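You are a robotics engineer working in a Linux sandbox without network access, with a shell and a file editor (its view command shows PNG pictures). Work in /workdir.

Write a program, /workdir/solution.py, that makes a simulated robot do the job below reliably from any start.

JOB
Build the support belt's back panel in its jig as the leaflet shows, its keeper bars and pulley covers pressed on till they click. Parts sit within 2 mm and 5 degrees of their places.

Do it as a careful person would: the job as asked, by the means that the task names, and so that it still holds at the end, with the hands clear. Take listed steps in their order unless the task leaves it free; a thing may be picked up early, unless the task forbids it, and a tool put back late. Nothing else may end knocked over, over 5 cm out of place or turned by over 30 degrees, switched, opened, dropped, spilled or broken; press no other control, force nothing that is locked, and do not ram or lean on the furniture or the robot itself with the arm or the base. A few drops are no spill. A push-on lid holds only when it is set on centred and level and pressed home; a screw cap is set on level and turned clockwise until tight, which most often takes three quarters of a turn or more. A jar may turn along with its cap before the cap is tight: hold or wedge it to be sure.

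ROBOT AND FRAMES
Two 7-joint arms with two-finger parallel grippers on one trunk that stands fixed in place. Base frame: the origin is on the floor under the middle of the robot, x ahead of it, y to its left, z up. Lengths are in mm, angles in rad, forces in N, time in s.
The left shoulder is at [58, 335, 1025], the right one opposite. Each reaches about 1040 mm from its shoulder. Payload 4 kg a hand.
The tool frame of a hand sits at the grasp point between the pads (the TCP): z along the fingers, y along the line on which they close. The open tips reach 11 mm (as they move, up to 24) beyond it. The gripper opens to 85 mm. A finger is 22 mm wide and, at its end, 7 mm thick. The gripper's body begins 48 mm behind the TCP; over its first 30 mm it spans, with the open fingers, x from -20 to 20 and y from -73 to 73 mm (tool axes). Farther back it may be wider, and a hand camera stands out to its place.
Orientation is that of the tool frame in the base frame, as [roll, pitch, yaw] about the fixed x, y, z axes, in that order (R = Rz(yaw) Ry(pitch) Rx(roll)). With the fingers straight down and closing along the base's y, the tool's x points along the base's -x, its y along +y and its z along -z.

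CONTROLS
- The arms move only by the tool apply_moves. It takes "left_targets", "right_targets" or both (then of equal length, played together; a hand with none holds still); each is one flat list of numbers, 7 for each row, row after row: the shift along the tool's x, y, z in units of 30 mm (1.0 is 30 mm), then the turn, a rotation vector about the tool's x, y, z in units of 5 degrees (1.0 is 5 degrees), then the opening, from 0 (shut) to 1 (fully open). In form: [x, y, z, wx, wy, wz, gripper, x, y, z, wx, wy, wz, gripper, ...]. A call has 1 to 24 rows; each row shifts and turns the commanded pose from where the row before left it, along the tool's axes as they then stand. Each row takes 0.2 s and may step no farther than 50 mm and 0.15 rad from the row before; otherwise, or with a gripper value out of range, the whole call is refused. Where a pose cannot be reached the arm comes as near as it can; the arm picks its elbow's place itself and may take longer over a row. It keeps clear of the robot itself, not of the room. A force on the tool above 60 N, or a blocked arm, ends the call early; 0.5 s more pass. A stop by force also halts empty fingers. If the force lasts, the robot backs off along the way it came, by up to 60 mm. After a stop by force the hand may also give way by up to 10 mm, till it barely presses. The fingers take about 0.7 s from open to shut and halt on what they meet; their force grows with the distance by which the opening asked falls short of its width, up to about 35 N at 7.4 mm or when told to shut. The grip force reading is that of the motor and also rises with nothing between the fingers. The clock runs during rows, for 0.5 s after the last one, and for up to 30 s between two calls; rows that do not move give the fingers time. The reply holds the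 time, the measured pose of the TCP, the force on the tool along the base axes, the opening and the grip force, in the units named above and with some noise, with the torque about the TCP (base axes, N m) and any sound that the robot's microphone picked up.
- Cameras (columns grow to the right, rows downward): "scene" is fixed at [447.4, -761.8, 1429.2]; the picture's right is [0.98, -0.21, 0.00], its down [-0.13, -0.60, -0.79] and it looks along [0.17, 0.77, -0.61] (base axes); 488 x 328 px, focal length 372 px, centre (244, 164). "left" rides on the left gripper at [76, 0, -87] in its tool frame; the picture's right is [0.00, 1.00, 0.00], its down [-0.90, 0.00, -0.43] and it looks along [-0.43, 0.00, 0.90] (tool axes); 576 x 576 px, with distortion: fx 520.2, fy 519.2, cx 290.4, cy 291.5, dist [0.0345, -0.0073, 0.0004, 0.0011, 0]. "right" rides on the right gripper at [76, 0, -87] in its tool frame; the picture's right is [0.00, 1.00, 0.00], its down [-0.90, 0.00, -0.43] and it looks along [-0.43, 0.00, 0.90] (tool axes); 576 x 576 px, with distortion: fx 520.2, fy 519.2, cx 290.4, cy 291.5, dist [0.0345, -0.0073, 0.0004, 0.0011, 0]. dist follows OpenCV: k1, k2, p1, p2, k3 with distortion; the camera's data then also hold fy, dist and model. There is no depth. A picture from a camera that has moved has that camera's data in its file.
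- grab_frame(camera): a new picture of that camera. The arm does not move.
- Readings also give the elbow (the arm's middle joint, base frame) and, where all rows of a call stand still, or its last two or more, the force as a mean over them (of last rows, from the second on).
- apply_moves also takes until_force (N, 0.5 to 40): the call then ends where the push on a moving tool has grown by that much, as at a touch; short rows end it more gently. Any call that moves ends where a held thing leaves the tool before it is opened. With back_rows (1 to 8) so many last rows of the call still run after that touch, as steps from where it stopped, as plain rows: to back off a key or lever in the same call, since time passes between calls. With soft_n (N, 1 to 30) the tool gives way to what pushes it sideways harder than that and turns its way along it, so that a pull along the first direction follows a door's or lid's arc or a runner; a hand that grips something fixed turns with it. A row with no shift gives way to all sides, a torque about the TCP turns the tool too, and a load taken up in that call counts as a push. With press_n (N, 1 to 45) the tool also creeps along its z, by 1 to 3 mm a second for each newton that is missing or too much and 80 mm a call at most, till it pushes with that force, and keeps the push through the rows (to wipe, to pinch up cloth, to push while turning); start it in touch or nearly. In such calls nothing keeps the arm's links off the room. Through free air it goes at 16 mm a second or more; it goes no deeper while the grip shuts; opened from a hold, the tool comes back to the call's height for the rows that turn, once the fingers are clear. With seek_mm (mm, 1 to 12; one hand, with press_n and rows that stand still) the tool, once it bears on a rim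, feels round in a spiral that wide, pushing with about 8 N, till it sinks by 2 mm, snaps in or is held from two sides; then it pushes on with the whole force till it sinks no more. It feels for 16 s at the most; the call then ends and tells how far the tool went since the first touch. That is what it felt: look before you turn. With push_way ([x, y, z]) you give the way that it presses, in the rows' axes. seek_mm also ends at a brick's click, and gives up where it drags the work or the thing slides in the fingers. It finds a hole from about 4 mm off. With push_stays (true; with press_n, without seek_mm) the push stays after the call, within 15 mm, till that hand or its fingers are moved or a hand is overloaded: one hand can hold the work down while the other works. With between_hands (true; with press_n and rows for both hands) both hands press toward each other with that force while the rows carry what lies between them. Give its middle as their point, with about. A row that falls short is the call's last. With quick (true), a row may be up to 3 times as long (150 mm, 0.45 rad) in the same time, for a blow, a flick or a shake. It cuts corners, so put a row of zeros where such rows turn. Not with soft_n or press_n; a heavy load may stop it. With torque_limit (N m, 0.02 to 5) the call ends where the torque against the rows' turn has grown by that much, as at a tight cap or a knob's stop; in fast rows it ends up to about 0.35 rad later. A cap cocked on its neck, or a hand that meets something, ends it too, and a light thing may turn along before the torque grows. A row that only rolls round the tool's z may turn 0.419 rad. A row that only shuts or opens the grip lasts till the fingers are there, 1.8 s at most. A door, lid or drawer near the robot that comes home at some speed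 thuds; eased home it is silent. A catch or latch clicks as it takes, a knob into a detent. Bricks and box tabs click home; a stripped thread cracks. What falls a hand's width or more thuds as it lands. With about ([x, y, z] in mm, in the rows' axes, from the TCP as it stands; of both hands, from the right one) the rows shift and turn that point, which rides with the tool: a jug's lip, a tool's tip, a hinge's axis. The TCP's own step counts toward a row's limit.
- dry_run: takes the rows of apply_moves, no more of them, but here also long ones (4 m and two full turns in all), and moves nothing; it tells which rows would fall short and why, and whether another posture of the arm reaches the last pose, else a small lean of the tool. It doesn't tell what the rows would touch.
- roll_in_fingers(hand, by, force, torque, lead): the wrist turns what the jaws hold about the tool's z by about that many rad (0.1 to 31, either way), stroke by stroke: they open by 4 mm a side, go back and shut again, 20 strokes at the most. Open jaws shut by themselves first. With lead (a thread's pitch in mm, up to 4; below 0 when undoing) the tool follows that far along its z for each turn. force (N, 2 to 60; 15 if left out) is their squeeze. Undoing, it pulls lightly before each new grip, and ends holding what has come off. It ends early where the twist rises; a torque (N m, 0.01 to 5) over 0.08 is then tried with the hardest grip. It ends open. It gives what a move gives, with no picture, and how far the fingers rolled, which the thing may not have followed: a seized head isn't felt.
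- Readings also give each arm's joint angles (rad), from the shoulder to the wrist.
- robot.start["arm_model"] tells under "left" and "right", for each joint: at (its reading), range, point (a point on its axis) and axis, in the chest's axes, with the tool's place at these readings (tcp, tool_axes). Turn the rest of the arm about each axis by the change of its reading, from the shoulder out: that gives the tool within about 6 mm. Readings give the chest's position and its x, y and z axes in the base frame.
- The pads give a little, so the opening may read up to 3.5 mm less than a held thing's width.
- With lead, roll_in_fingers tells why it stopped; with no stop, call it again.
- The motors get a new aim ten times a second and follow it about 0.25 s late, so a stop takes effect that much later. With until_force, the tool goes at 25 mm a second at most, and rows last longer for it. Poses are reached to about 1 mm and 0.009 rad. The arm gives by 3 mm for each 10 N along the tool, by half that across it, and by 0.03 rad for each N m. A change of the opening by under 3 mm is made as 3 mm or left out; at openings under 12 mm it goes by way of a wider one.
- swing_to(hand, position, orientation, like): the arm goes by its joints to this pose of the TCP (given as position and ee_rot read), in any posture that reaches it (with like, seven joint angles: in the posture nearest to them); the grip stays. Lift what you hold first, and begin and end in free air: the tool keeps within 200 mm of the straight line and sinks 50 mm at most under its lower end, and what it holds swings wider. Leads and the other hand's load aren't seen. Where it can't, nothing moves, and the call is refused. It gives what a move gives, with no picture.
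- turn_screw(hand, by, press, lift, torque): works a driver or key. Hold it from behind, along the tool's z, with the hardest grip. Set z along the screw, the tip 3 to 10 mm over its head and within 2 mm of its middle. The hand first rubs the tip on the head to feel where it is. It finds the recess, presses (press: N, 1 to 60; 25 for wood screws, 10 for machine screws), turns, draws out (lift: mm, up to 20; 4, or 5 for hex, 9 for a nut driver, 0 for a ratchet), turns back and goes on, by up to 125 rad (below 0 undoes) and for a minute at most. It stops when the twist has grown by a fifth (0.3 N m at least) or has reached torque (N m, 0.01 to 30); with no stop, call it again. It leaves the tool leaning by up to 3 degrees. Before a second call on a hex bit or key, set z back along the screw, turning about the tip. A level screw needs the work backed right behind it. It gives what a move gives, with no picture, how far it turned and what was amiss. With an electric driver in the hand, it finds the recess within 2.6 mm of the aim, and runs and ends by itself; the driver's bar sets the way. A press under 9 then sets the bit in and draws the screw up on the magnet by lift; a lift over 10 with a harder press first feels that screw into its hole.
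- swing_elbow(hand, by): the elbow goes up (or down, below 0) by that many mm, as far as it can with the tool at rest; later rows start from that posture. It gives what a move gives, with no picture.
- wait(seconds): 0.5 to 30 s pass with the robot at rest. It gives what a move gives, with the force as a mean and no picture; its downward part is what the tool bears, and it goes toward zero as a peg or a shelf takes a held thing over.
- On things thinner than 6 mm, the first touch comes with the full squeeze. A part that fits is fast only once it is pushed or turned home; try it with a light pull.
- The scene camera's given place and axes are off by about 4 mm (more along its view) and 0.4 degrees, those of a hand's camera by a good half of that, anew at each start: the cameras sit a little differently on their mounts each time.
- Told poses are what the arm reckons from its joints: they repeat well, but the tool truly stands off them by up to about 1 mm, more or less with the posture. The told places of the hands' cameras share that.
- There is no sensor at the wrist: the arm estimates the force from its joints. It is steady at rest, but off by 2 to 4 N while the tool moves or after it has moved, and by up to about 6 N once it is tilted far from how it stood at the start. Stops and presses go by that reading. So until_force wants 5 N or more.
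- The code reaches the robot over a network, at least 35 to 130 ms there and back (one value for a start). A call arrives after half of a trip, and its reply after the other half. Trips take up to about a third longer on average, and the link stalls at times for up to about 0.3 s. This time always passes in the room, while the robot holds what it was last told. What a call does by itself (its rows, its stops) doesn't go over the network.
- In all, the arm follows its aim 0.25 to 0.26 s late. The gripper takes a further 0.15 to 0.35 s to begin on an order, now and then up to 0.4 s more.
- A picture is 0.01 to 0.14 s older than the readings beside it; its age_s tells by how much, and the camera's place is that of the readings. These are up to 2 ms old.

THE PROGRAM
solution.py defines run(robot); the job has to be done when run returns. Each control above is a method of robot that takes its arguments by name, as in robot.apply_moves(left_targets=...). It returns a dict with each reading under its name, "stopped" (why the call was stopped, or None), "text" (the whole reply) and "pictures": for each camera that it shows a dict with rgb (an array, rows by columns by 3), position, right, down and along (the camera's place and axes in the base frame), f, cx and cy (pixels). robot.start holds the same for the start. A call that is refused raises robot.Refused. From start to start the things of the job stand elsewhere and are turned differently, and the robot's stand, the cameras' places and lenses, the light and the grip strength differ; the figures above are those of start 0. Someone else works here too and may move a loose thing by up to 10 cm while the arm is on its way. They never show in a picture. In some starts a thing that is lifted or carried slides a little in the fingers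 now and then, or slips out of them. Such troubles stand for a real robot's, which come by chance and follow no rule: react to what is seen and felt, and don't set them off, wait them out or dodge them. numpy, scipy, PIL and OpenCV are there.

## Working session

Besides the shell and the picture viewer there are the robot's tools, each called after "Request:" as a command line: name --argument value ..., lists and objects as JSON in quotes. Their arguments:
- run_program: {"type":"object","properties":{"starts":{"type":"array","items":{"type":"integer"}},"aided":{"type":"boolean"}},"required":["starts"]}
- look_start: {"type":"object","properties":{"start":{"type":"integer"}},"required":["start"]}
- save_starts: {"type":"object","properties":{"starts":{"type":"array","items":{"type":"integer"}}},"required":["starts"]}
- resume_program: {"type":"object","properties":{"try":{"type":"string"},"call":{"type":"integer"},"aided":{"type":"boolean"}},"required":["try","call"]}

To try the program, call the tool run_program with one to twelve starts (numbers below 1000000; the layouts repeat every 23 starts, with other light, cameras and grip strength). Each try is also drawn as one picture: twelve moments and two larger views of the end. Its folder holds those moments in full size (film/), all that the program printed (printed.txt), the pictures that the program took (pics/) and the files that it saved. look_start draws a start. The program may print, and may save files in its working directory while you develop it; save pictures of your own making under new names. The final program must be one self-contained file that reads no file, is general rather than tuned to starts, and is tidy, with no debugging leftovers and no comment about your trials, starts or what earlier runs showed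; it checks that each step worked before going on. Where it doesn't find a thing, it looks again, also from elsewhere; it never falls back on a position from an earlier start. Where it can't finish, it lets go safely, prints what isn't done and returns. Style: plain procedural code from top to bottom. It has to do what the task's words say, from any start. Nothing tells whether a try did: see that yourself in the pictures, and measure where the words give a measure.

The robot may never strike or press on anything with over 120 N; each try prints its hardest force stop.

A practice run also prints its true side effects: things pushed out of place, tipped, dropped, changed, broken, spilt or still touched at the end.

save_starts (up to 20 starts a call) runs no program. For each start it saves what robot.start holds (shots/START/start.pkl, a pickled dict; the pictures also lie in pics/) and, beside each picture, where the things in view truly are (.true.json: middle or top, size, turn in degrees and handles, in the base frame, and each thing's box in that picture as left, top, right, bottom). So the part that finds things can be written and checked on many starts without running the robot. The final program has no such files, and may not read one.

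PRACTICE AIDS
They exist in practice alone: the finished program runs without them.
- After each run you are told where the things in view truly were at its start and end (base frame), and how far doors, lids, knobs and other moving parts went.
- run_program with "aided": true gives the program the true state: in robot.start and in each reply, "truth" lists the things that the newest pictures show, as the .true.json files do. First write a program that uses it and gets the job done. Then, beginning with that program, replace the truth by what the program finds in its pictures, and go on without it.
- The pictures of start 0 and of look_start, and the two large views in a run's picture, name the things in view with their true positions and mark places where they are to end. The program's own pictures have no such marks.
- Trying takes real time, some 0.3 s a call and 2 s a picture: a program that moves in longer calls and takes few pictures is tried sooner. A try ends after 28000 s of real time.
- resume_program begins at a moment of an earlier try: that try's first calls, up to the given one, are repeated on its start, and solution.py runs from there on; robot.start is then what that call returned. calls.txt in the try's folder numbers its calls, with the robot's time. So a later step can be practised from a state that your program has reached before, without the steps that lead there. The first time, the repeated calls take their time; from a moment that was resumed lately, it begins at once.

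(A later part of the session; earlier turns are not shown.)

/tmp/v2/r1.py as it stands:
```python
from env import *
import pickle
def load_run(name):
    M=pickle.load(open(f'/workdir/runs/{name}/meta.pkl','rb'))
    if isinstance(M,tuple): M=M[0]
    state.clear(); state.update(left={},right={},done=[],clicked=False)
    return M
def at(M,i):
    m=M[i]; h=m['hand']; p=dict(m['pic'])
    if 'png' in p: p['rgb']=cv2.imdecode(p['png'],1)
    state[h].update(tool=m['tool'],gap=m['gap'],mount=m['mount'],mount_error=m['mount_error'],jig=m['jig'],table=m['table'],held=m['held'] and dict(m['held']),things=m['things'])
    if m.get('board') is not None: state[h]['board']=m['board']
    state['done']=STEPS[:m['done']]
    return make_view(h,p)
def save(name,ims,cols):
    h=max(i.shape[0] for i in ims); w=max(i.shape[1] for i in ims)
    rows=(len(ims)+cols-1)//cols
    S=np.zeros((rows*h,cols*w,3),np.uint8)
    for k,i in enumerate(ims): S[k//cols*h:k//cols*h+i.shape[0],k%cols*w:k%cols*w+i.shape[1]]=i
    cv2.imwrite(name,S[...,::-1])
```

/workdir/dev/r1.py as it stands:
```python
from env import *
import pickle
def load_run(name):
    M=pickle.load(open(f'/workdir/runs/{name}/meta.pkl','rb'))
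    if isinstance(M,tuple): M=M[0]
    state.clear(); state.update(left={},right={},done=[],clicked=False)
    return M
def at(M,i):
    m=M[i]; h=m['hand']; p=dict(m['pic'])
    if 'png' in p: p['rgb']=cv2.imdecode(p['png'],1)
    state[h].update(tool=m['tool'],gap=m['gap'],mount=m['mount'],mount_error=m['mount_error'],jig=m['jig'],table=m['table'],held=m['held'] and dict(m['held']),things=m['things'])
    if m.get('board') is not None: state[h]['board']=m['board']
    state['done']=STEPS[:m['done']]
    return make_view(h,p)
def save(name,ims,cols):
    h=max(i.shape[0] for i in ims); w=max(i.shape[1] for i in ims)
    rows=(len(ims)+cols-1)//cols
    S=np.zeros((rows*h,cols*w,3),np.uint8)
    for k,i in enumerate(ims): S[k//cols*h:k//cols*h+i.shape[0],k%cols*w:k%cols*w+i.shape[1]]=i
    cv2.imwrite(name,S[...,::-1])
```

View /workdir/runs/024_start19/film.png

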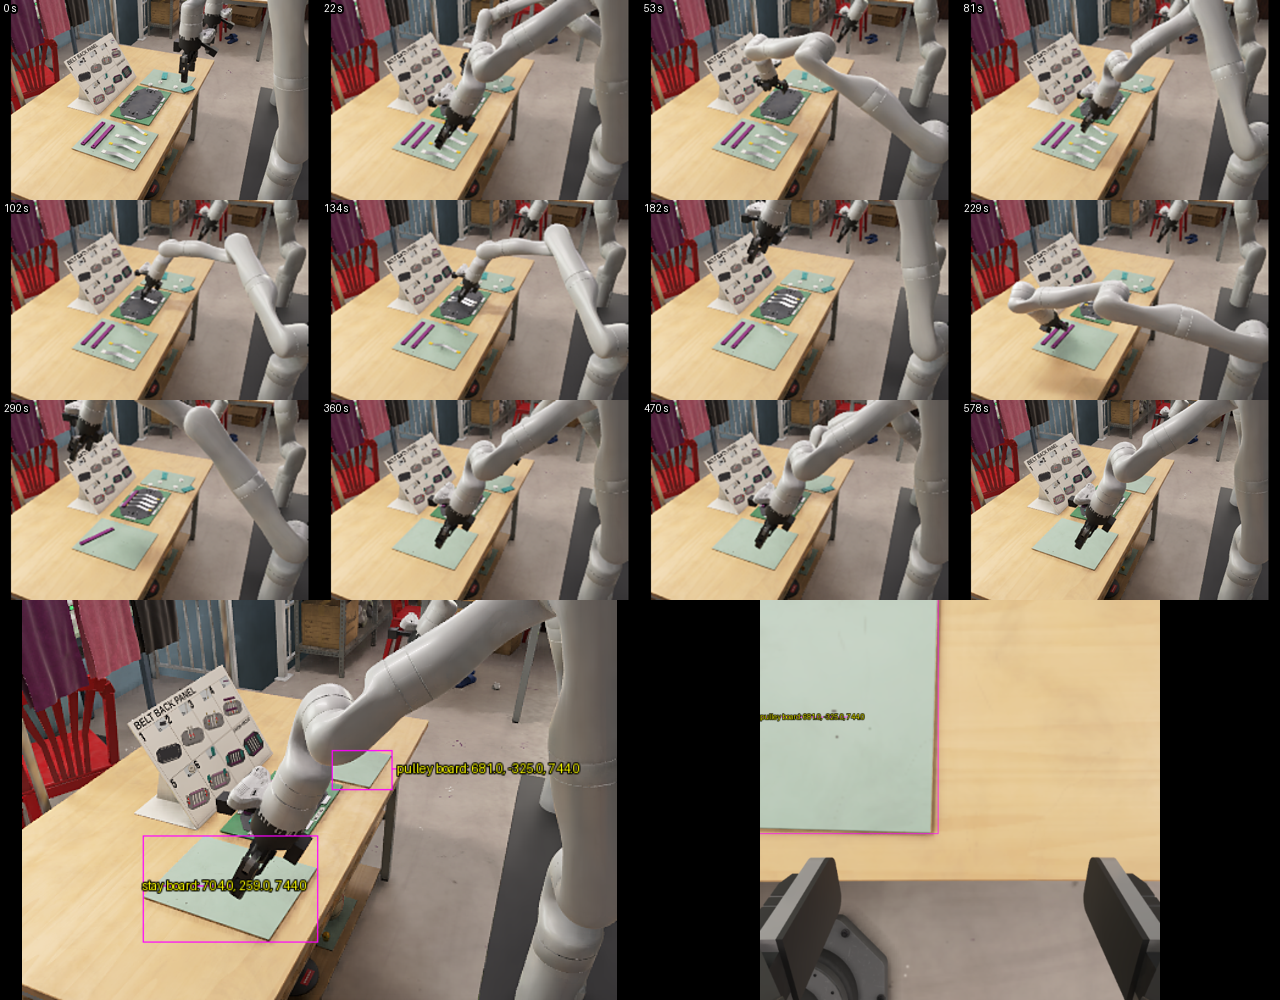

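```bash
cd /workdir/dev && cat show.py; python3 show.py 024_start13 28 29 30 31 32 33 40 41 42 43 44 45
```

```text
"""show.py RUN i j k ...: raw pictures with the held part drawn"""
from r1 import *
M=load_run(sys.argv[1]); ims=[]
for i in map(int,sys.argv[2:]):
    v=at(M,i); a=state[v['hand']]
    items=[(SHAPE[a['held']['kind']],v['tool']@a['held']['pose'])] if a['held'] else []
    im=draw(v,items); cv2.putText(im,str(i),(5,20),0,0.7,(255,0,0),2); ims.append(im)
save('/workdir/pics/q1.png',ims,3 if len(ims)!=4 else 2)
```

View /workdir/pics/q1.png

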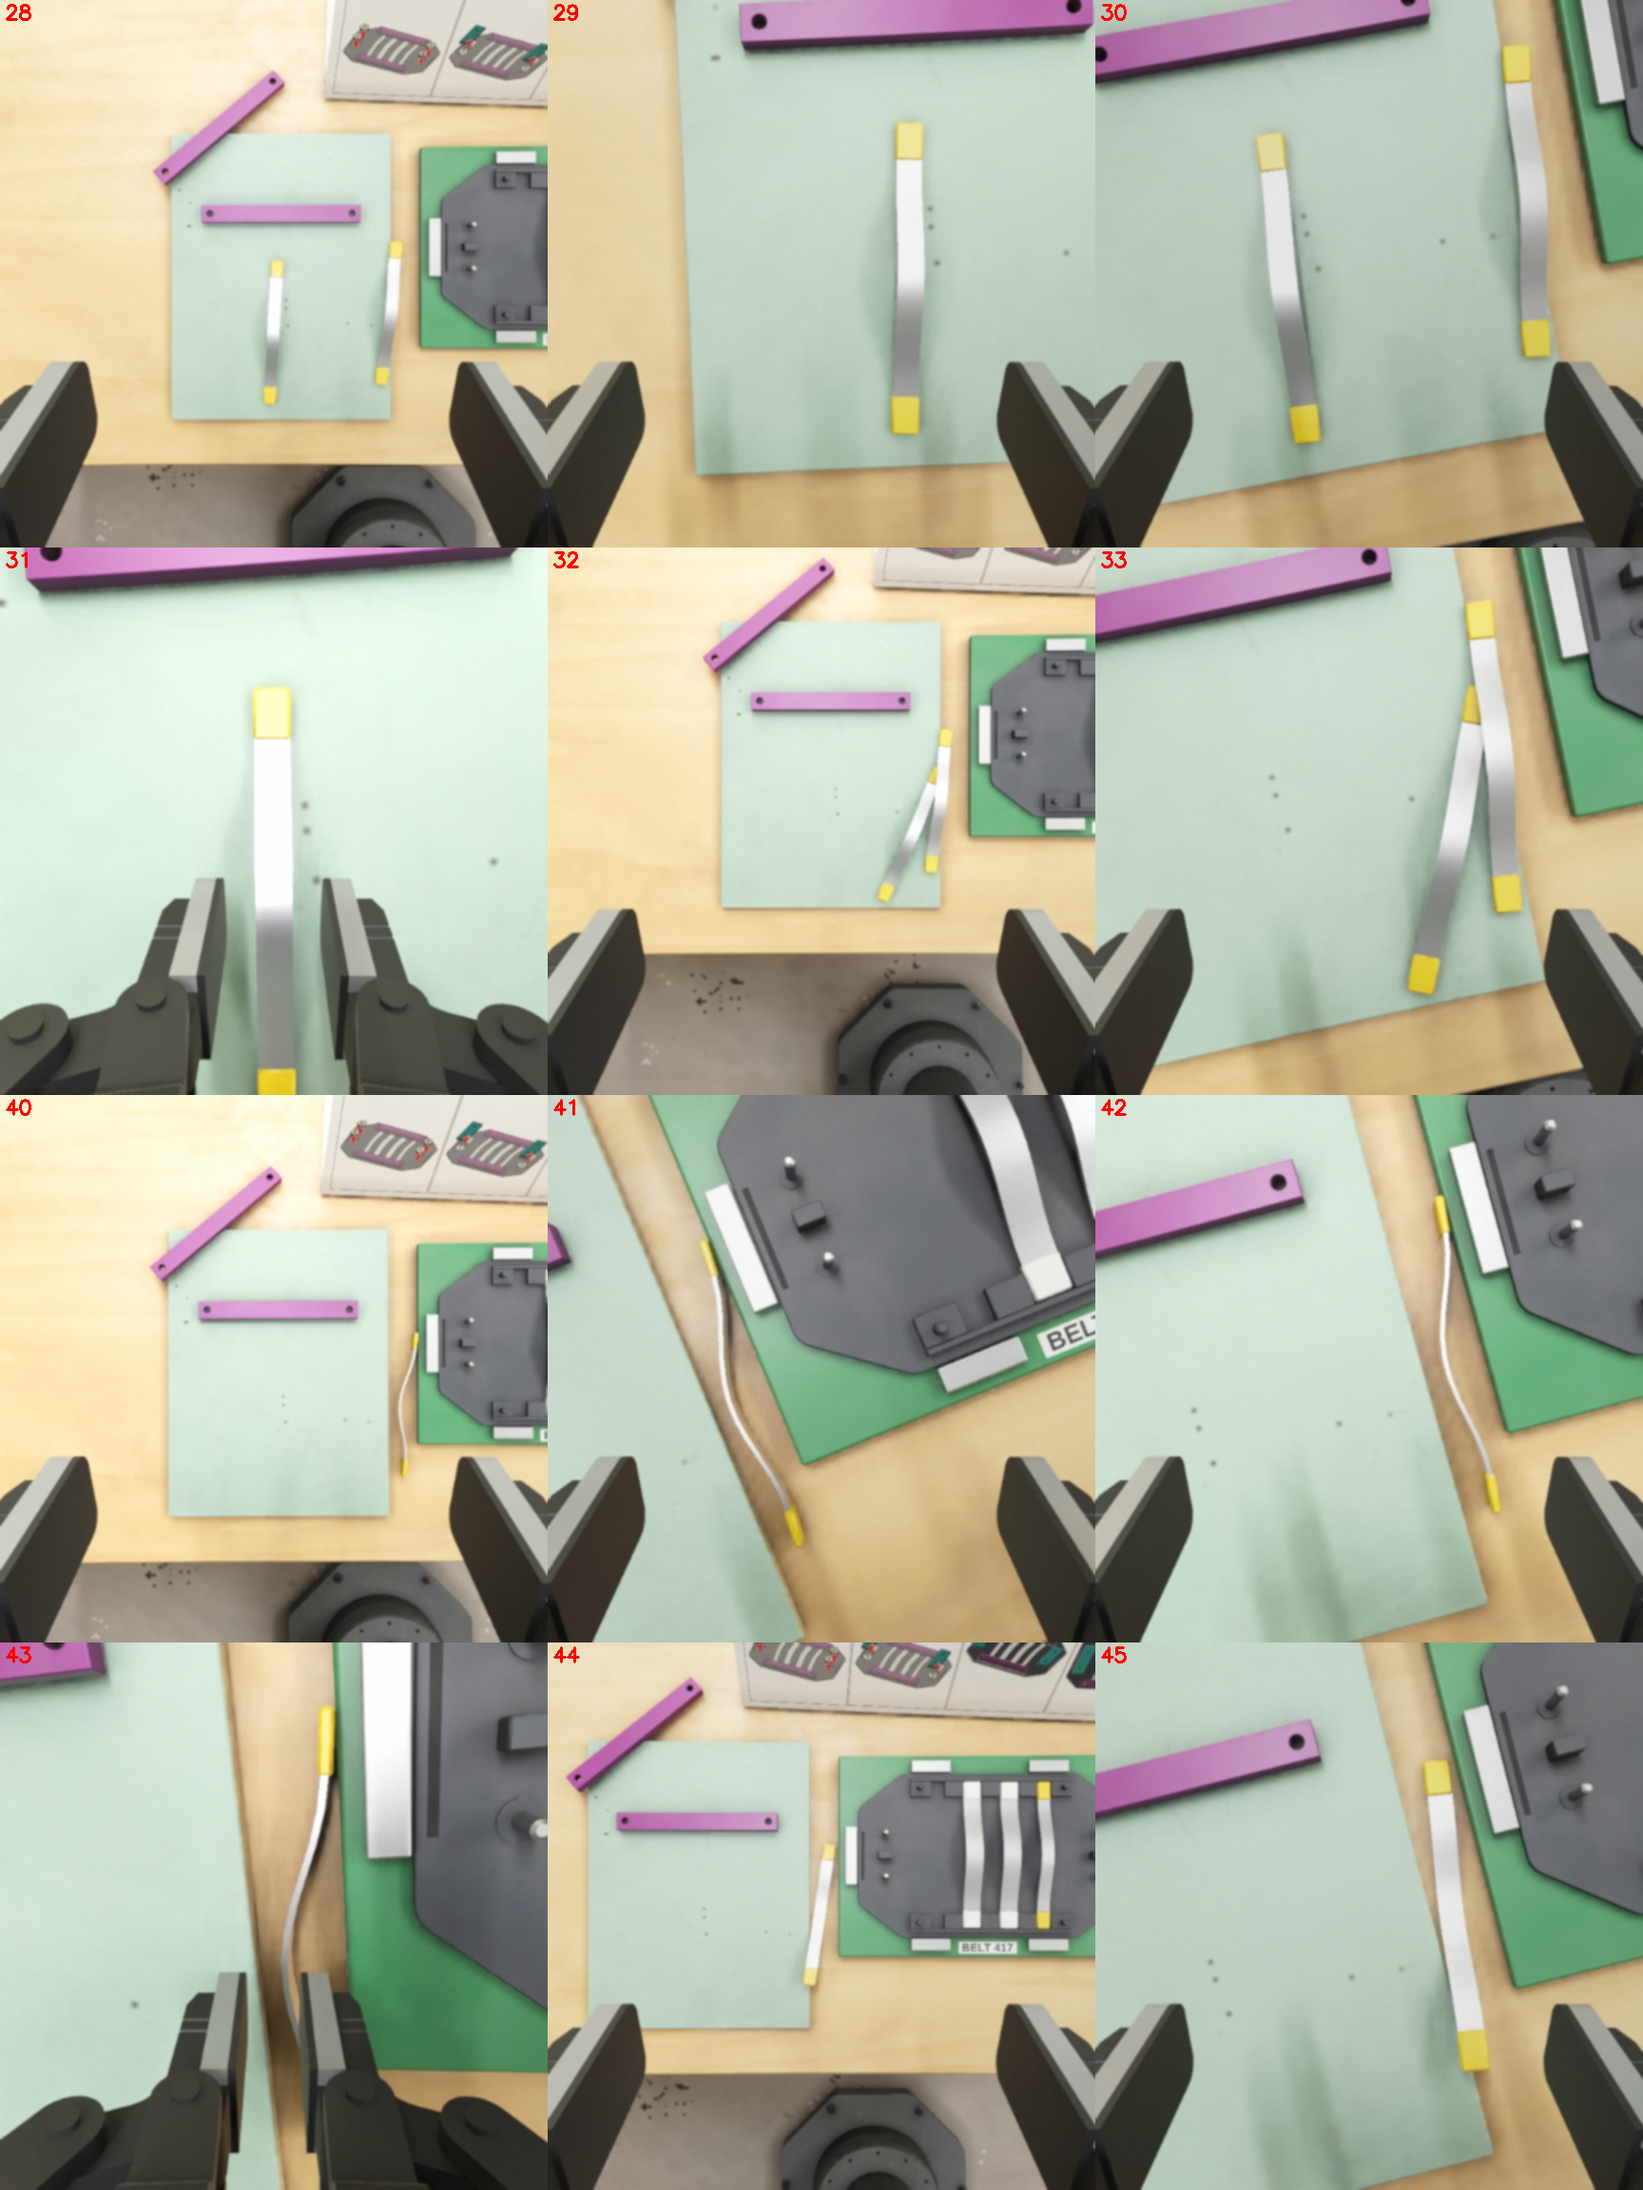

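```bash
cd /workdir && for r in runs/023_start{1,7,9} runs/024_start{12,16,19,20,22}; do echo "== $r"; grep -B4 -A3 "SETBACK" $r/log.txt | cut -c1-230; done
```

```text
== runs/023_start1
 180.6 #37 ===== narrow stay [ 0. 54. 14.]
 184.0 #38 survey [740.24 310.   747.54] ((keeper bar [792. 355. 747.] 0.91) (narrow stay [684. 228. 747.] 0.84) (keeper bar [869. 397. 746.] 0.63))
 191.6 #40 part [684.16 228.72 747.76] 9.19 0.00 (0.36 True 25 [ 0.42 -0.   -0.91 -3.88 -0.   33.58])
 193.8 #41 hover [0.05 0.95 0.  ] [-0.11 -0.    0.28] 0.23
 193.8 #41 SETBACK the narrow stay no longer lies where it did
 199.7 #42 survey [680.4  228.1  747.54] ((keeper bar [792. 355. 748.] 0.90) (narrow stay [710. 246. 747.] 0.83) (keeper bar [869. 397. 745.] 0.71))
 207.7 #44 part [708.52 245.94 747.76] 9.08 0.00 (0.35 True 25 [ 0.42 -0.   -0.91 -3.88  0.   33.58])
 209.4 #45 hover [0.07 0.03 0.  ] [-0.07 -0.01 -0.04] 0.81
--
 345.2 #68 part [866.2  398.06 747.49] 87.19 17.68 (24.58 False 29 [ 0.42 -0.53 -0.73 60.15 12.95 25.94])
 354.1 #69 hover [ 0.12  0.24 -0.04] [ 0.09  0.02 -0.07] 0.85
 359.2 #69   move left [865.5 460.1 775.1] off [ 1.12 -0.07  3.09] 
 359.2 #69 gripped 0.00 [ 1.14 -0.1   2.88] [0.6 1.9 1.9]
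 359.2 #69 SETBACK the keeper bar is not between the fingers
 367.5 #70 survey [865.5  460.1  747.49] ((keeper bar [877. 397. 747.] 0.87))
 375.3 #72 part [876.9  397.25 745.96] 77.39 7.28 (6.18 True 45 [ 0.56 -0.32 -0.77 31.22  5.07 27.04])
 378.4 #73 hover [-0.3   0.31 -0.06] [0.03 0.05 0.04] 0.92
== runs/023_start7
 519.3 #111 part [ 810.05 -284.23  747.96] 58.21 0.00 (1.72 True 44 [  0.42  -0.    -0.91 -19.5    0.    27.26])
 521.8 #112 hover [-0.06  0.13 -0.04] [-0.02 -0.03  0.03] 0.92
 526.5 #112 gripped 32.00 [0.57 0.19 0.28] [ 0.4  0.4 -0.2]
 527.8 #112   move right [ 799.9 -300.8  812.1] off [ 0.01 -0.08 -5.03] stopped in row 5 (right hand): the held thing left the tool; the commanded pose is now the
 527.8 #112 SETBACK the cover is not between the fingers
 533.2 #113 review pulley True [0.28 0.05] 0.83
 533.2 #113 review pulley True [ 0.32 -0.03] 0.85
 536.0 #114 survey [ 799.9  -300.8   748.36] ((cover [ 809. -285.  748.] 0.88))
== runs/023_start9
  75.6 #12 UNWIND [-1.2   0.57 -1.28  1.87 -2.35 -0.75  2.72] [-0.22  0.25  0.14  1.9  -0.32  0.6   0.58]
  87.6 #13 survey [690.16 359.88 747.45] ((keeper bar [728. 375. 747.] 0.84) (keeper bar [784. 465. 748.] 0.83) (wide stay [609. 457. 747.] 0.76) (narrow stay [608. 403. 747.] 0.74) (wide stay [608. 349. 747.] 0.72) (narrow stay [
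  95.1 #15 part [608.07 348.75 747.45] -0.62 0.00 (0.30 True 30 [ 0.42 -0.   -0.91 -3.85  0.   33.5 ])
  98.5 #16 hover [0.45 0.92 0.01] [-0.01 -0.   -0.16] 0.06
  98.5 #16 SETBACK the wide stay no longer lies where it did
 104.2 #17 survey [604.3  349.   747.45] ((keeper bar [785. 465. 748.] 0.80) (keeper bar [729. 375. 748.] 0.79) (wide stay [610. 457. 747.] 0.77) (narrow stay [609. 403. 748.] 0.75) (wide stay [592. 374. 747.] 0.73) (narrow stay [
 111.8 #19 part [591.49 374.14 747.45] -2.70 0.00 (2.32 True 26 [ 0.42 -0.   -0.91 -3.85  0.   35.  ])
 115.2 #20 hover [ 0.2  -0.16  0.01] [-0.12  0.02 -0.08] 0.70
--
 280.9 #61 part [608.01 402.36 747.45] -0.65 0.00 (0.30 True 25 [ 0.42 -0.   -0.91 -3.88  0.   33.58])
 283.1 #62 hover [-0.09  0.17  0.02] [-0.05 -0.03 -0.08] 0.73
 287.9 #62 gripped 12.90 [ 0.16 -0.28 -0.23] [-0.6 -0.6  1.2]
 291.1 #62   move left [632.  316.1 823.2] off [-85.34 207.67   0.44] stopped in row 5 (left hand): the held thing left the tool; the commanded pose is now the 
 291.1 #62 SETBACK the narrow stay is not between the fingers
 296.4 #63 survey [632.  316.1 747.4] ((keeper bar [729. 376. 748.] 0.82) (keeper bar [785. 465. 748.] 0.82) (narrow stay [623. 365. 748.] 0.74))
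 304.6 #65 part [621.65 364.66 747.45] 1.88 0.00 (0.27 True 25 [ 0.42 -0.   -0.91 -3.88  0.   33.58])
 307.3 #66 hover [-0.27 -0.15  0.01] [-0.03 -0.03  0.03] 0.77
== runs/024_start12
 285.7 #57 part [815.59 258.52 747.86] 88.31 0.00 (5.21 True 45 [ 0.37 -0.21 -0.91 36.67  1.92 28.  ])
 288.8 #58 hover [-0.13 -0.23  0.08] [ 0.05 -0.06 -0.03] 0.93
 293.9 #58   move left [816.5 293.7 782.9] off [ 1.62 -1.46  6.99] 
 293.9 #58 gripped 0.00 [ 1.53 -1.39  7.04] [-1.5 -2.3  7.9]
 293.9 #58 SETBACK the keeper bar is not between the fingers
 297.2 #58   move left [814.3 295.4 793.4] off [-2.14  1.68 -7.62] 
 301.0 #59 survey [816.5  293.7  747.68] ((keeper bar [797. 266. 748.] 0.92))
 309.8 #61 part [796.28 266.33 747.86] 77.41 0.00 (2.30 True 37 [ 0.41 -0.11 -0.91 -3.72  1.   28.  ])
== runs/024_start16
 108.0 #20 ===== wide stay [ 0. 19. 14.]
 111.3 #21 survey [689.39 261.34 747.65] ((keeper bar [757. 282. 748.] 0.88) (narrow stay [656. 173. 747.] 0.88) (keeper bar [838. 353. 748.] 0.86) (narrow stay [636. 305. 747.] 0.85) (wide stay [637. 251. 747.] 0.84))
 118.8 #23 part [637.17 251.96 747.64] 1.52 0.00 (0.36 True 30 [ 0.42 -0.   -0.91 -3.85  0.   33.5 ])
 121.4 #24 hover [-0.04  0.1  -0.  ] [-0.    0.   -0.24] 0.03
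 121.4 #24 SETBACK the wide stay no longer lies where it did
 126.8 #25 survey [632.9  252.1  747.65] ((narrow stay [656. 173. 747.] 0.89) (keeper bar [757. 282. 748.] 0.87) (keeper bar [838. 353. 748.] 0.85) (narrow stay [636. 305. 746.] 0.84) (wide stay [648. 222. 746.] 0.82))
 135.3 #27 part [647.85 223.22 747.64] -1.86 0.00 (0.35 True 30 [ 0.42 -0.   -0.91 -3.85  0.   33.5 ])
 138.1 #28 hover [-0.37  0.34  0.02] [ 0.02 -0.    0.05] 0.73
--
 431.8 #86 part [ 600.03 -235.24  748.25] 0.00 0.00 (0.19 True 36 [ 0.41  0.11 -0.91 -7.56 -2.02 27.78])
 433.6 #87 hover [0.17 0.28 0.02] [-0.    0.01 -0.  ] 0.82
 438.1 #87 gripped 22.40 [ 0.06 -0.41  0.26] [-0.4 -1.   0.2]
 441.9 #87   move right [ 709.6 -155.   818.8] off [-24.37   0.16   0.51] stopped in row 8 (right hand): the held thing left the tool; the commanded pose is now the
 441.9 #87 SETBACK the pulley is not between the fingers
 447.4 #88 survey [ 709.6  -155.    748.33] ((pulley [ 683. -171.  749.] 0.95) (pulley [ 685. -364.  748.] 0.95) (cover [ 802. -269.  749.] 0.87) (cover [ 747. -372.  749.] 0.85))
 452.5 #90 part [ 683.26 -170.55  754.44] 0.00 0.15 (0.17 True 36 [ 0.41  0.11 -0.91 -7.56 -2.02 27.78])
 454.3 #91 hover [-0.07 -0.03  0.03] [-0.01  0.01 -0.  ] 0.78
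== runs/024_start19
 274.4 #57 part [822.39 256.42 747.75] 88.74 0.00 (5.30 True 45 [ 0.43 -0.25 -0.87 34.81  3.   27.88])
 277.7 #58 hover [-0.28  0.11 -0.11] [-0.03  0.07 -0.09] 0.92
 283.2 #58   move left [821.5 288.9 782.3] off [ 1.26 -1.86  6.71] stopped in row 3 (left hand): the held thing left the tool; the commanded pose is now the 
 283.2 #58 gripped 0.00 [ 1.45 -2.11  6.66] [ 1.  -1.3 -0.1]
 283.2 #58 SETBACK the keeper bar is not between the fingers
 289.8 #59 survey [821.5  288.9  747.73] ((keeper bar [795. 267. 747.] 0.91))
 298.9 #61 part [794.98 268.28 747.75] 61.79 0.00 (0.79 True 30 [ 0.42 -0.   -0.91 -3.85  0.   28.  ])
 301.6 #62 hover [-0.62  0.5  -0.16] [-0.    0.08 -0.1 ] 0.92
== runs/024_start20
 494.5 #103 part [ 608.37 -279.69  747.65] -54.42 0.00 (0.65 True 44 [ 0.42 -0.   -0.91 -3.5   0.   27.26])
 497.2 #104 hover [ 0.27 -0.    0.17] [0.   0.06 0.04] 0.91
 503.2 #104 gripped 31.90 [-0.19 -0.63 -0.31] [-0.4 -1.   1.8]
 506.2 #104   move right [ 621.4 -206.1  816.3] off [ -96.6  -369.73   -0.75] stopped in row 5 (right hand): the held thing left the tool; the commanded pose is now the
 506.2 #104 SETBACK the cover is not between the fingers
 511.4 #105 review pulley True [0.23 0.51] 0.88
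 511.4 #105 review pulley True [0.24 0.37] 0.84
 511.4 #105 review pulley True [ 0.16 -0.39] 0.85
== runs/024_start22
 142.4 #28 ===== narrow stay [  0. -54.  14.]
 145.7 #29 survey [689.78 209.16 748.26] ((keeper bar [748. 190. 748.] 0.86) (keeper bar [814. 270. 748.] 0.86) (narrow stay [629. 218. 748.] 0.82) (narrow stay [627. 112. 747.] 0.81))
 154.2 #31 part [627.43 112.2  748.06] -0.93 0.00 (0.45 True 25 [ 0.42 -0.   -0.91 -3.88  0.   33.58])
 156.6 #32 hover [0.02 0.45 0.  ] [-0.02 -0.   -0.15] 0.10
 156.6 #32 SETBACK the narrow stay no longer lies where it did
 162.1 #33 survey [624.   112.4  748.26] ((keeper bar [813. 269. 749.] 0.88) (keeper bar [749. 190. 749.] 0.85) (narrow stay [629. 218. 747.] 0.80) (narrow stay [650. 160. 747.] 0.79) (narrow stay [741.  69. 748.] 0.53))
 171.0 #35 part [650.09 160.02 748.06] 0.59 0.00 (0.43 True 25 [ 0.42 -0.   -0.91 -3.88  0.   33.58])
 173.5 #36 hover [0.08 0.12 0.02] [-0.1  -0.03 -0.  ] 0.81
```

```bash
cd /workdir && cat src/b_shapes.py src/c_vision.py
```

```text
# ---------------------------------------------------------------- the shapes of things
# A shape is a table of points on a thing's edges. Each row holds the point, the normals of the two
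# faces that meet there, a mix of red, green and blue that is stronger on the thing than beside it,
# and the breadth of the second face. An edge whose second face has no breadth shows only from above.

AT, TOP, FLANK, TINT, WALL = slice(0, 3), slice(3, 6), slice(6, 9), slice(9, 12), 12
ANY = (0.0, 0.0, 0.0)
BRIGHT = (0.33, 0.34, 0.33)
DARK = (0.0, -1.0, 0.0)
WHITE = (0.4, -0.5, 0.9)
YELLOW = (0.4, 0.3, -0.7)
PURPLE = (0.4, -0.8, 0.4)
TEAL = (-0.8, 0.4, 0.4)
GREEN = (-0.8, 0.6, 0.0)
PALE_GREEN = (-0.9, 0.5, 0.4)
STRIP = 1.6                        # the thickness of a stay


def edge(start, end, top, flank, tint, wall, spacing=4.0):
    start, end = np.array(start, float), np.array(end, float)
    count = max(int(round(np.linalg.norm(end - start) / spacing)), 1)
    shares = (np.arange(count) + 0.5) / count
    return np.array([[*start + share * (end - start), *top, *flank, *tint, wall] for share in shares])


def rim(corners, height, tint, wall=0.0, spacing=4.0):
    """The edges along a line of corners that runs anticlockwise round a level face."""
    rows = []
    for (ax, ay), (bx, by) in zip(corners, corners[1:]):
        flank = unit(np.array([by - ay, ax - bx, 0.0]))
        rows.append(edge((ax, ay, height), (bx, by, height), UP, flank, tint, wall, spacing))
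        if wall:
            rows.append(edge((ax, ay, height - wall), (bx, by, height - wall), -UP, flank, tint, wall, spacing))
    return np.vstack(rows)


def rectangle(x0, x1, y0, y1):
    return [(x0, y0), (x1, y0), (x1, y1), (x0, y1), (x0, y0)]


def circle(x, y, radius, count):
    """Corners whose chords touch the circle; a count below zero makes it a hole."""
    angles = np.sign(count) * np.linspace(0, 2 * np.pi, abs(count) + 1)
    radius /= np.cos(np.pi / count)
    return list(zip(x + radius * np.cos(angles), y + radius * np.sin(angles)))


def mirrored(rows, *axes):
    for axis in axes:
        twin = rows.copy()
        twin[:, [axis, axis + 3, axis + 6]] *= -1
        rows = np.vstack([rows, twin])
    return rows


def plate_with_holes(length, width, height, tint, pitch, bore):
    body = rim(rectangle(-length / 2, length / 2, -width / 2, width / 2), height, tint, height, 3.0)
    return np.vstack([body, mirrored(rim(circle(pitch, 0, bore / 2, -12), height, tint), 0)])


def arch(x):
    """The height of a stay's upper face at a place along it."""
    return np.interp(np.abs(x), (0, 8, 16, 24, 32, 40, 48, 57), (14.5, 14, 12.5, 10.4, 8.1, 6.1, 4.7, 3.8))


def stay_shape(width, tint):
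    half, tip = width / 2 - 0.4, width / 2 + 0.05
    rows = [rim([(57.5, -tip), (75.2, -tip), (75.2, tip), (57.5, tip)], 3.1, tint, 3.1, 2.5)]
    for x in np.arange(0, 56, 4.0):
        start, end = np.array([x, half, arch(x)]), np.array([x + 4, half, arch(x + 4)])
        top = unit(np.cross(end - start, (0, 1, 0)))
        upper = edge(start, end, top, (0, 1, 0), ANY, STRIP)
        lower = edge(start - STRIP * top, end - STRIP * top, -top, (0, 1, 0), ANY, STRIP)
        rows.append(mirrored(np.vstack([upper, lower]), 1))
    return mirrored(np.vstack(rows), 0)


def pulley_shape():
    return np.vstack([rim(circle(0, 0, 12.1, 32), 9.0, WHITE, 9.0), rim(circle(0, 0, 3.2, -10), 9.0, WHITE)])


def shell_shape():
    outline = rim([(85.3, 0), (85.3, 36)], 13.4, DARK), rim([(82.85, 93.4), (52.3, 132.35)], 13.7, DARK)
    slit = rim([(0, 131.7), (24, 131.7)], 14.4, BRIGHT), rim([(24, 128.7), (0, 128.7)], 14.4, BRIGHT)
    blocks = [rim(corners, 18.1, BRIGHT, spacing=3.0) for corners in (
        [(75, 9.05), (60.7, 9.05), (60.7, 0)],
        [(75, 46.5), (60.7, 46.5), (60.7, 29.05), (75, 29.05)],
        [(75, 81.6), (60.7, 81.6), (60.7, 61.6), (75, 61.6)])]
    return mirrored(np.vstack([*outline, *slit, *blocks]), 0, 1)


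def jig_shape():
    plate = rim([(105, 0), (105, 152)], 9.3, GREEN, spacing=6.0), rim([(102, 154.9), (0, 154.9)], 9.4, GREEN, spacing=6.0)
    stops = (rim(rectangle(86, 97.7, 40.3, 79.8), 16.2, WHITE),
             rim([(0, 136.1), (29.7, 136.1), (29.7, 147.9), (0, 147.9)], 16.0, WHITE))
    return np.vstack([mirrored(np.vstack([*plate, *stops]), 0, 1), shell_shape()])


def board_shape(length, width):
    return rim(rectangle(-length / 2, length / 2, -width / 2, width / 2), 8.0, PALE_GREEN, 8.0, 8.0)


SIZE = {"wide stay": (150, 18, 15), "narrow stay": (150, 13, 15), "keeper bar": (164, 18, 9),
        "pulley": (24, 24, 9), "cover": (80, 32, 8), "stay board": (300, 230, 8), "pulley board": (280, 200, 8),
        "jig": (210, 310, 10)}
SHAPE = {"wide stay": stay_shape(18, WHITE), "narrow stay": stay_shape(13, YELLOW),
         "keeper bar": plate_with_holes(164, 18, 9, PURPLE, 73, 6.9), "pulley": pulley_shape(),
         "cover": plate_with_holes(80, 32, 8, TEAL, 22, 5.8), "stay board": board_shape(300, 230),
         "pulley board": board_shape(280, 200), "jig": jig_shape(), "shell": shell_shape()}


def shape_of(kind, frame):
    """The edges by which a part is seen: of one that lies on its side, those of the upper side."""
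    if tilt(frame) < 60 or kind == "pulley":
        return SHAPE[kind]
    length, width, height = SIZE[kind]
    up = np.array([0, np.sign(frame[2, 1]), 0])
    rows = SHAPE[kind][SHAPE[kind][:, FLANK] @ up > 0.99]
    along = np.column_stack([rows[:, AT], rows[:, FLANK], rows[:, TOP], rows[:, TINT], np.zeros(len(rows))])
    corner = (length / 2, 0, 0) + up * width / 2
    end = edge(corner, corner + UP * (3.1 if kind in STAYS else height), up, (1, 0, 0), rows[0, TINT], 0, 0.8)
    return np.vstack([along, mirrored(end, 0)])


def bodies_of(kind):
    """A thing as a few convex bodies, for keeping the fingers off it."""
    length, width, height = SIZE[kind]
    sides = (-width / 2, width / 2)
    if kind == "pulley":
        return [np.array([(x, y, z) for x, y in circle(0, 0, 12, 12) for z in (0, height)])]
    if kind in STAYS:
        cuts = (-75, -52, -38, -24, 24, 38, 52, 75)
        return [box_corners((a, b), sides, (0, arch(np.clip(0, a, b)) + 0.5)) for a, b in zip(cuts, cuts[1:])]
    bodies = [box_corners((-length / 2, length / 2), sides, (0, height))]
    if kind == "jig":
        quarter = [((0, 86), (0, 136), 14), ((61, 79), (0, 82), 18), ((66, 72), (70, 76), 26), ((19, 25), (105, 111), 31),
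                   ((0, 4), (101, 115), 24), ((86, 98), (40, 80), 16), ((0, 30), (136, 148), 16)]
        bodies += [box_corners(x, y, (0, top)) * (a, b, 1) for x, y, top in quarter for a in (1, -1) for b in (1, -1)]
    return bodies


# ---------------------------------------------------------------- the job

STAYS = ("wide stay", "narrow stay")
BOARD = {"left": "stay board", "right": "pulley board"}
KINDS = {"left": ("wide stay", "narrow stay", "keeper bar"), "right": ("pulley", "cover")}
CLICKS = ("keeper bar", "cover")
# The height in the jig at which a part first meets its slot, posts or pins.
ENTRY = {"wide stay": 18.0, "narrow stay": 18.0, "keeper bar": 26.0, "pulley": 31.0, "cover": 31.0}
# The leaflet's steps in their order: what goes where in the jig's frame.
STEPS = [("wide stay", pose((0, -19, 14))), ("wide stay", pose((0, 19, 14))),
         ("narrow stay", pose((0, -54, 14))), ("narrow stay", pose((0, 54, 14))),
         ("keeper bar", pose((69, 0, 18), turn("z", 90))), ("keeper bar", pose((-69, 0, 18), turn("z", 90))),
         ("pulley", pose((22, 108, 15))), ("pulley", pose((-22, 108, 15))),
         ("pulley", pose((22, -108, 15))), ("pulley", pose((-22, -108, 15))),
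         ("cover", pose((0, 108, 24.5))), ("cover", pose((0, -108, 24.5)))]


# ---------------------------------------------------------------- seeing

def camera(view):
    return view["told"] @ state[view["hand"]]["mount_error"]


def project(view, points):
    """Where points of the base frame show in a view, in pixels."""
    local = apply(inverse(camera(view)), points)
    depth = np.maximum(local[..., 2], 5.0)
    x, y = np.clip(local[..., 0] / depth, -1.5, 1.5), np.clip(local[..., 1] / depth, -1.5, 1.5)
    k1, k2, p1, p2, k3 = view["dist"]
    r2 = x * x + y * y
    gain = 1 + r2 * (k1 + r2 * (k2 + r2 * k3))
    bent = x * gain + 2 * p1 * x * y + p2 * (r2 + 2 * x * x), y * gain + p1 * (r2 + 2 * y * y) + 2 * p2 * x * y
    return np.stack(bent, axis=-1) * view["focal"] + view["centre"]


def lookup(image, pixels, outside=None):
    pixels = np.asarray(pixels, np.float32)
    border = cv2.BORDER_REPLICATE if outside is None else cv2.BORDER_CONSTANT
    return cv2.remap(image, pixels[..., 0], pixels[..., 1], cv2.INTER_LINEAR, borderMode=border, borderValue=outside or 0)


def blot(view, mask, corners):
    """Clears the mask where a convex body shows."""
    hull = cv2.convexHull(np.round(project(view, corners)).astype(np.int32))
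    cv2.fillConvexPoly(mask, hull, 0)


def finger_bodies(gap):
    """Corners of the pads and their links in the tool frame, as convex bodies."""
    tip, half = finger_length(gap), gap / 2
    pad = box_corners((-11, 11), (half, half + PAD_THICKNESS), (tip - 37.5, tip))
    back = np.vstack([box_corners((-8, 8), (half + 4, half + 14), (tip - 8,)),
                      box_corners((-14, 14), (half + 4, half + 22), (tip - 45,))])
    link = np.vstack([box_corners((-19, 19), (half - 1, half + 24), (tip - 42,)),
                      box_corners((-19, 19), (4, 68), (-62,))])
    return [body * (1, sign, 1) for body in (pad, back, link) for sign in (1, -1)]


def make_view(hand, picture):
    tool = state[hand]["tool"]
    view = {"hand": hand, "tool": tool, "told": tool @ state[hand]["mount"],
            "focal": np.array([picture["f"], picture.get("fy", picture["f"])]),
            "centre": np.array([picture["cx"], picture["cy"]]), "dist": picture.get("dist", np.zeros(5)),
            "image": cv2.GaussianBlur(picture["rgb"].astype(np.float32), (0, 0), 0.8)}
    clear = np.ones(picture["rgb"].shape[:2], np.uint8)
    for body in finger_bodies(state[hand]["gap"]):
        blot(view, clear, apply(view["tool"], body))
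    view["clear"] = cv2.erode(clear, np.ones((11, 11), np.uint8), borderValue=0)
    return view


def look(hand):
    return make_view(hand, state["robot"].grab_frame(camera=hand)["pictures"][hand])


def shown_edges(view, shape, frame):
    """The edge points that face a view: their rows of the shape, their pixels, normals and tints."""
    sight = apply(inverse(frame), camera(view)[:3, 3]) - shape[:, AT]
    scale = view["focal"][0] / np.sum(sight * sight, axis=1)
    top_pixels = np.sum(sight * shape[:, TOP], axis=1) * scale * 20.0
    wall_pixels = np.sum(sight * shape[:, FLANK], axis=1) * scale * shape[:, WALL]
    pixels = project(view, apply(frame, shape[:, AT]))
    along = project(view, apply(frame, shape[:, AT] + 0.5 * np.cross(shape[:, TOP], shape[:, FLANK]))) - pixels
    away = np.where((top_pixels > 4)[:, None], shape[:, FLANK], shape[:, TOP])
    normals = unit(along[:, ::-1] * (1, -1))
    normals *= np.sign(np.sum((project(view, apply(frame, shape[:, AT] + 0.5 * away)) - pixels) * normals, axis=1))[:, None]
    tints = np.where((np.minimum(top_pixels, wall_pixels) > 6)[:, None], 0.0, shape[:, TINT])
    shown = (np.maximum(top_pixels, wall_pixels) > 4) & (lookup(view["clear"], pixels[None], outside=0)[0] > 0)
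    return shape[shown], pixels[shown], normals[shown], tints[shown]


def edge_offsets(view, pixels, normals, tints, reach):
    """How far along its normal each edge shows in the picture, and how plainly, from 0 to 1."""
    steps = np.arange(-reach - 1.5, reach + 1.6, 0.5)
    lines = pixels[:, None] + normals[:, None] * steps[:, None]
    aside = normals[:, None, ::-1] * (1, -1)
    colours = sum(lookup(view["image"], lines + aside * by) for by in (-1.5, 0, 1.5)) / 3
    fall = colours[:, :-2] - colours[:, 2:]
    slope = np.where(tints.any(axis=1)[:, None], np.einsum("nsc,nc->ns", fall, tints), np.linalg.norm(fall, axis=2) * 0.5)
    before, middle, after = slope[:, :-2], slope[:, 1:-1], slope[:, 2:]
    peak = np.where((middle >= before) & (middle > after), np.maximum(middle, 0), 0)
    rows, best = np.arange(len(pixels)), np.argmax(np.sqrt(peak) * np.exp(-(steps[2:-2] / reach) ** 2), axis=1)
    bend = np.minimum(before - 2 * middle + after, -1e-6)[rows, best]
    offsets = steps[2:-2][best] + 0.25 * np.clip((before - after)[rows, best] / bend, -1, 1)
    return offsets, peak[rows, best] ** 2 / (peak[rows, best] ** 2 + 3.0 ** 2)


def pixel_rates(view, frame, points, pixels, normals):
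    """How the edges move along their normals as the thing, and as the camera, shifts and turns."""
    places = apply(frame, points)
    rates = np.stack([np.sum((project(view, places + 0.01 * axis) - pixels) * normals, axis=1) / 0.01
                      for axis in np.eye(3)], axis=1)
    on_thing, on_camera = rates @ frame[:3, :3], rates @ camera(view)[:3, :3]
    seen = apply(inverse(camera(view)), places)
    return np.hstack([on_thing, np.cross(points, on_thing)]), -np.hstack([on_camera, np.cross(seen, on_camera)])


def twist_of(frame):
    return np.r_[frame[:3, 3], spin_vector(frame[:3, :3])]


def firmness(spread):
    """Weights for shifts and turns that are expected within so many mm and degrees."""
    return 1 / np.r_[spread[:3], np.radians(spread[3:])] ** 2


def fit(shape, guess, views, spread, reaches=(9, 6, 4, 2.5, 2), calibrate=False):
    """Lays a shape's edges onto the views; returns its pose and the share of its edges that show.

    `spread` tells how far off the guess may be. Each view may be a little off its told place, and
    with `calibrate` the camera's seat on the hand is found as well.
    """
    frame, arm = guess.copy(), state[views[0]["hand"]]
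    views = [dict(view) for view in views]
    told = [view["told"] for view in views]
    mount = firmness((2.5, 2.5, 6, 0.4, 0.4, 0.4) if calibrate else (1e-4,) * 6)
    jitter = firmness((0.25, 0.25, 0.25, 0.03, 0.03, 0.03) if len(views) > 1 else (1e-4,) * 6)
    prior = np.concatenate([firmness(spread), mount, *[jitter] * len(views)])
    support = 0.0
    for reach in reaches:
        blocks, offsets, plainness = [], [], []
        for index, view in enumerate(views):
            rows, pixels, normals, tints = shown_edges(view, shape, frame)
            if len(rows):
                block = np.zeros((len(rows), len(prior)))
                block[:, :6], block[:, 6:12] = pixel_rates(view, frame, rows[:, AT], pixels, normals)
                block[:, 12 + 6 * index:18 + 6 * index] = block[:, 6:12]
                found = edge_offsets(view, pixels, normals, tints, reach)
                blocks.append(block), offsets.append(found[0]), plainness.append(found[1])
        if sum(map(len, blocks)) < 15:
            return frame, 0.0
        rates, offsets, plainness = np.vstack(blocks), np.concatenate(offsets), np.concatenate(plainness)
        drift = np.concatenate([twist_of(inverse(guess) @ frame), twist_of(arm["mount_error"]) * calibrate,
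                                *[twist_of(inverse(start) @ view["told"]) for start, view in zip(told, views)]])
        change = np.zeros(len(prior))
        for leeway in reach * np.array([1.0, 0.6, 0.4, 0.3, 0.3]):
            weights = plainness / (1 + ((offsets - rates @ change) / leeway) ** 2) ** 2 / (0.4 * reach) ** 2
            change = np.linalg.solve((rates.T * weights) @ rates + np.diag(prior), rates.T @ (weights * offsets) - prior * drift)
        nudges = [pose(part[:3], spin(part[3:])) for part in change.reshape(-1, 6)]
        frame = frame @ nudges[0]
        if calibrate:
            arm["mount_error"] = arm["mount_error"] @ nudges[1]
        for view, nudge in zip(views, nudges[2:]):
            view["told"] = view["told"] @ nudge
        support = np.mean(plainness * np.exp(-((offsets - rates @ change) / 1.2) ** 2))
    return frame, support


def edge_strengths(view, grid, height, tint, cell):
    """For 24 directions, how plainly an edge shows near each point of a level grid, from 0 to 255."""
    pixels = project(view, np.dstack([*grid, np.full(grid[0].shape, height)]))
    blur = 0.5 * cell * view["focal"][0] / (camera(view)[2, 3] - height)
    level = lookup(cv2.GaussianBlur(view["image"], (0, 0), blur), pixels)
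    level = (level @ np.array(tint, np.float32))[..., None] if any(tint) else level * np.float32(0.5)
    fall_x, fall_y = (-slope for slope in np.gradient(level, axis=(0, 1)))
    total = np.sum(fall_x ** 2 + fall_y ** 2, axis=2) + 3.5 ** 2
    hidden = lookup(view["clear"], pixels, outside=0) == 0
    strengths = []
    for angle in np.radians(np.arange(0, 360, 15)):
        fall = fall_x * np.float32(np.cos(angle)) + fall_y * np.float32(np.sin(angle))
        share = np.sum((np.maximum(fall, 0) if any(tint) else fall) ** 2, axis=2) / total
        strength = cv2.dilate((255 * share ** 2).astype(np.uint8), np.ones((2, 2), np.uint8))
        strengths.append(np.where(hidden, np.uint8(60), strength))
    return strengths


def propose(view, shape, resting, count, headings=(-90, 90), near=None, within=330.0):
    """The likeliest poses of a shape that lies on a level face as `resting` does, best first."""
    points = apply(resting, shape[:, AT])
    top, flank = shape[:, TOP] @ resting[:3, :3].T, shape[:, FLANK] @ resting[:3, :3].T
    upper = np.flatnonzero(np.maximum(top[:, 2], flank[:, 2]) > 0.7)
    upper = upper[np.linspace(0, len(upper) - 1, min(len(upper), 90)).astype(int)]
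    normals = np.where((top[:, 2] > 0.7)[:, None], flank, top)[upper]
    points, tints = points[upper], [tuple(tint) for tint in shape[upper, TINT]]
    radius = np.linalg.norm(points[:, :2], axis=1).max()
    cell = max(radius / 55, 1.0)
    if near is None:
        eye = camera(view)
        near = eye[:3, 3] + eye[:3, 2] * (resting[2, 3] - eye[2, 3]) / eye[2, 2]
    inner, border = int(within / cell), int(radius / cell) + 2
    steps = np.arange(-inner - border, inner + border + 1) * cell
    grid = np.meshgrid(near[0] + steps, near[1] + steps, indexing="ij")
    lowest = points[:, 2].min()
    layers = [(lowest + 4 * round((z - lowest) / 4), tint) for z, tint in zip(points[:, 2], tints)]
    strengths = {layer: edge_strengths(view, grid, *layer, cell) for layer in set(layers)}
    size = 2 * inner + 1
    best, best_heading = np.zeros((size, size), np.uint16), np.zeros((size, size))
    for heading in np.arange(*headings, np.degrees(1.6 * cell / radius)):
        rotation = turn("z", heading)
        corners = np.round(points @ rotation.T / cell).astype(int) + border
        directions = np.round(bearing((normals @ rotation.T).T) / 15).astype(int) % 24
        score = np.zeros((size, size), np.uint16)
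        for (i, j, _), direction, layer in zip(corners, directions, layers):
            score += strengths[layer][direction][i:i + size, j:j + size]
        best_heading[score > best] = heading
        best = np.maximum(best, score)
    found = []
    for _ in range(count):
        i, j = np.unravel_index(np.argmax(best), best.shape)
        place = near[0] + (i - inner) * cell, near[1] + (j - inner) * cell, 0
        found.append((pose(place, turn("z", best_heading[i, j])) @ resting, best[i, j] / 255 / len(points)))
        cv2.ellipse(best, (int(j), int(i)), (int(0.6 * radius / cell) + 6, int(10 / cell) + 2), 90 - best_heading[i, j], 0, 360, 0, -1)
    return found
```

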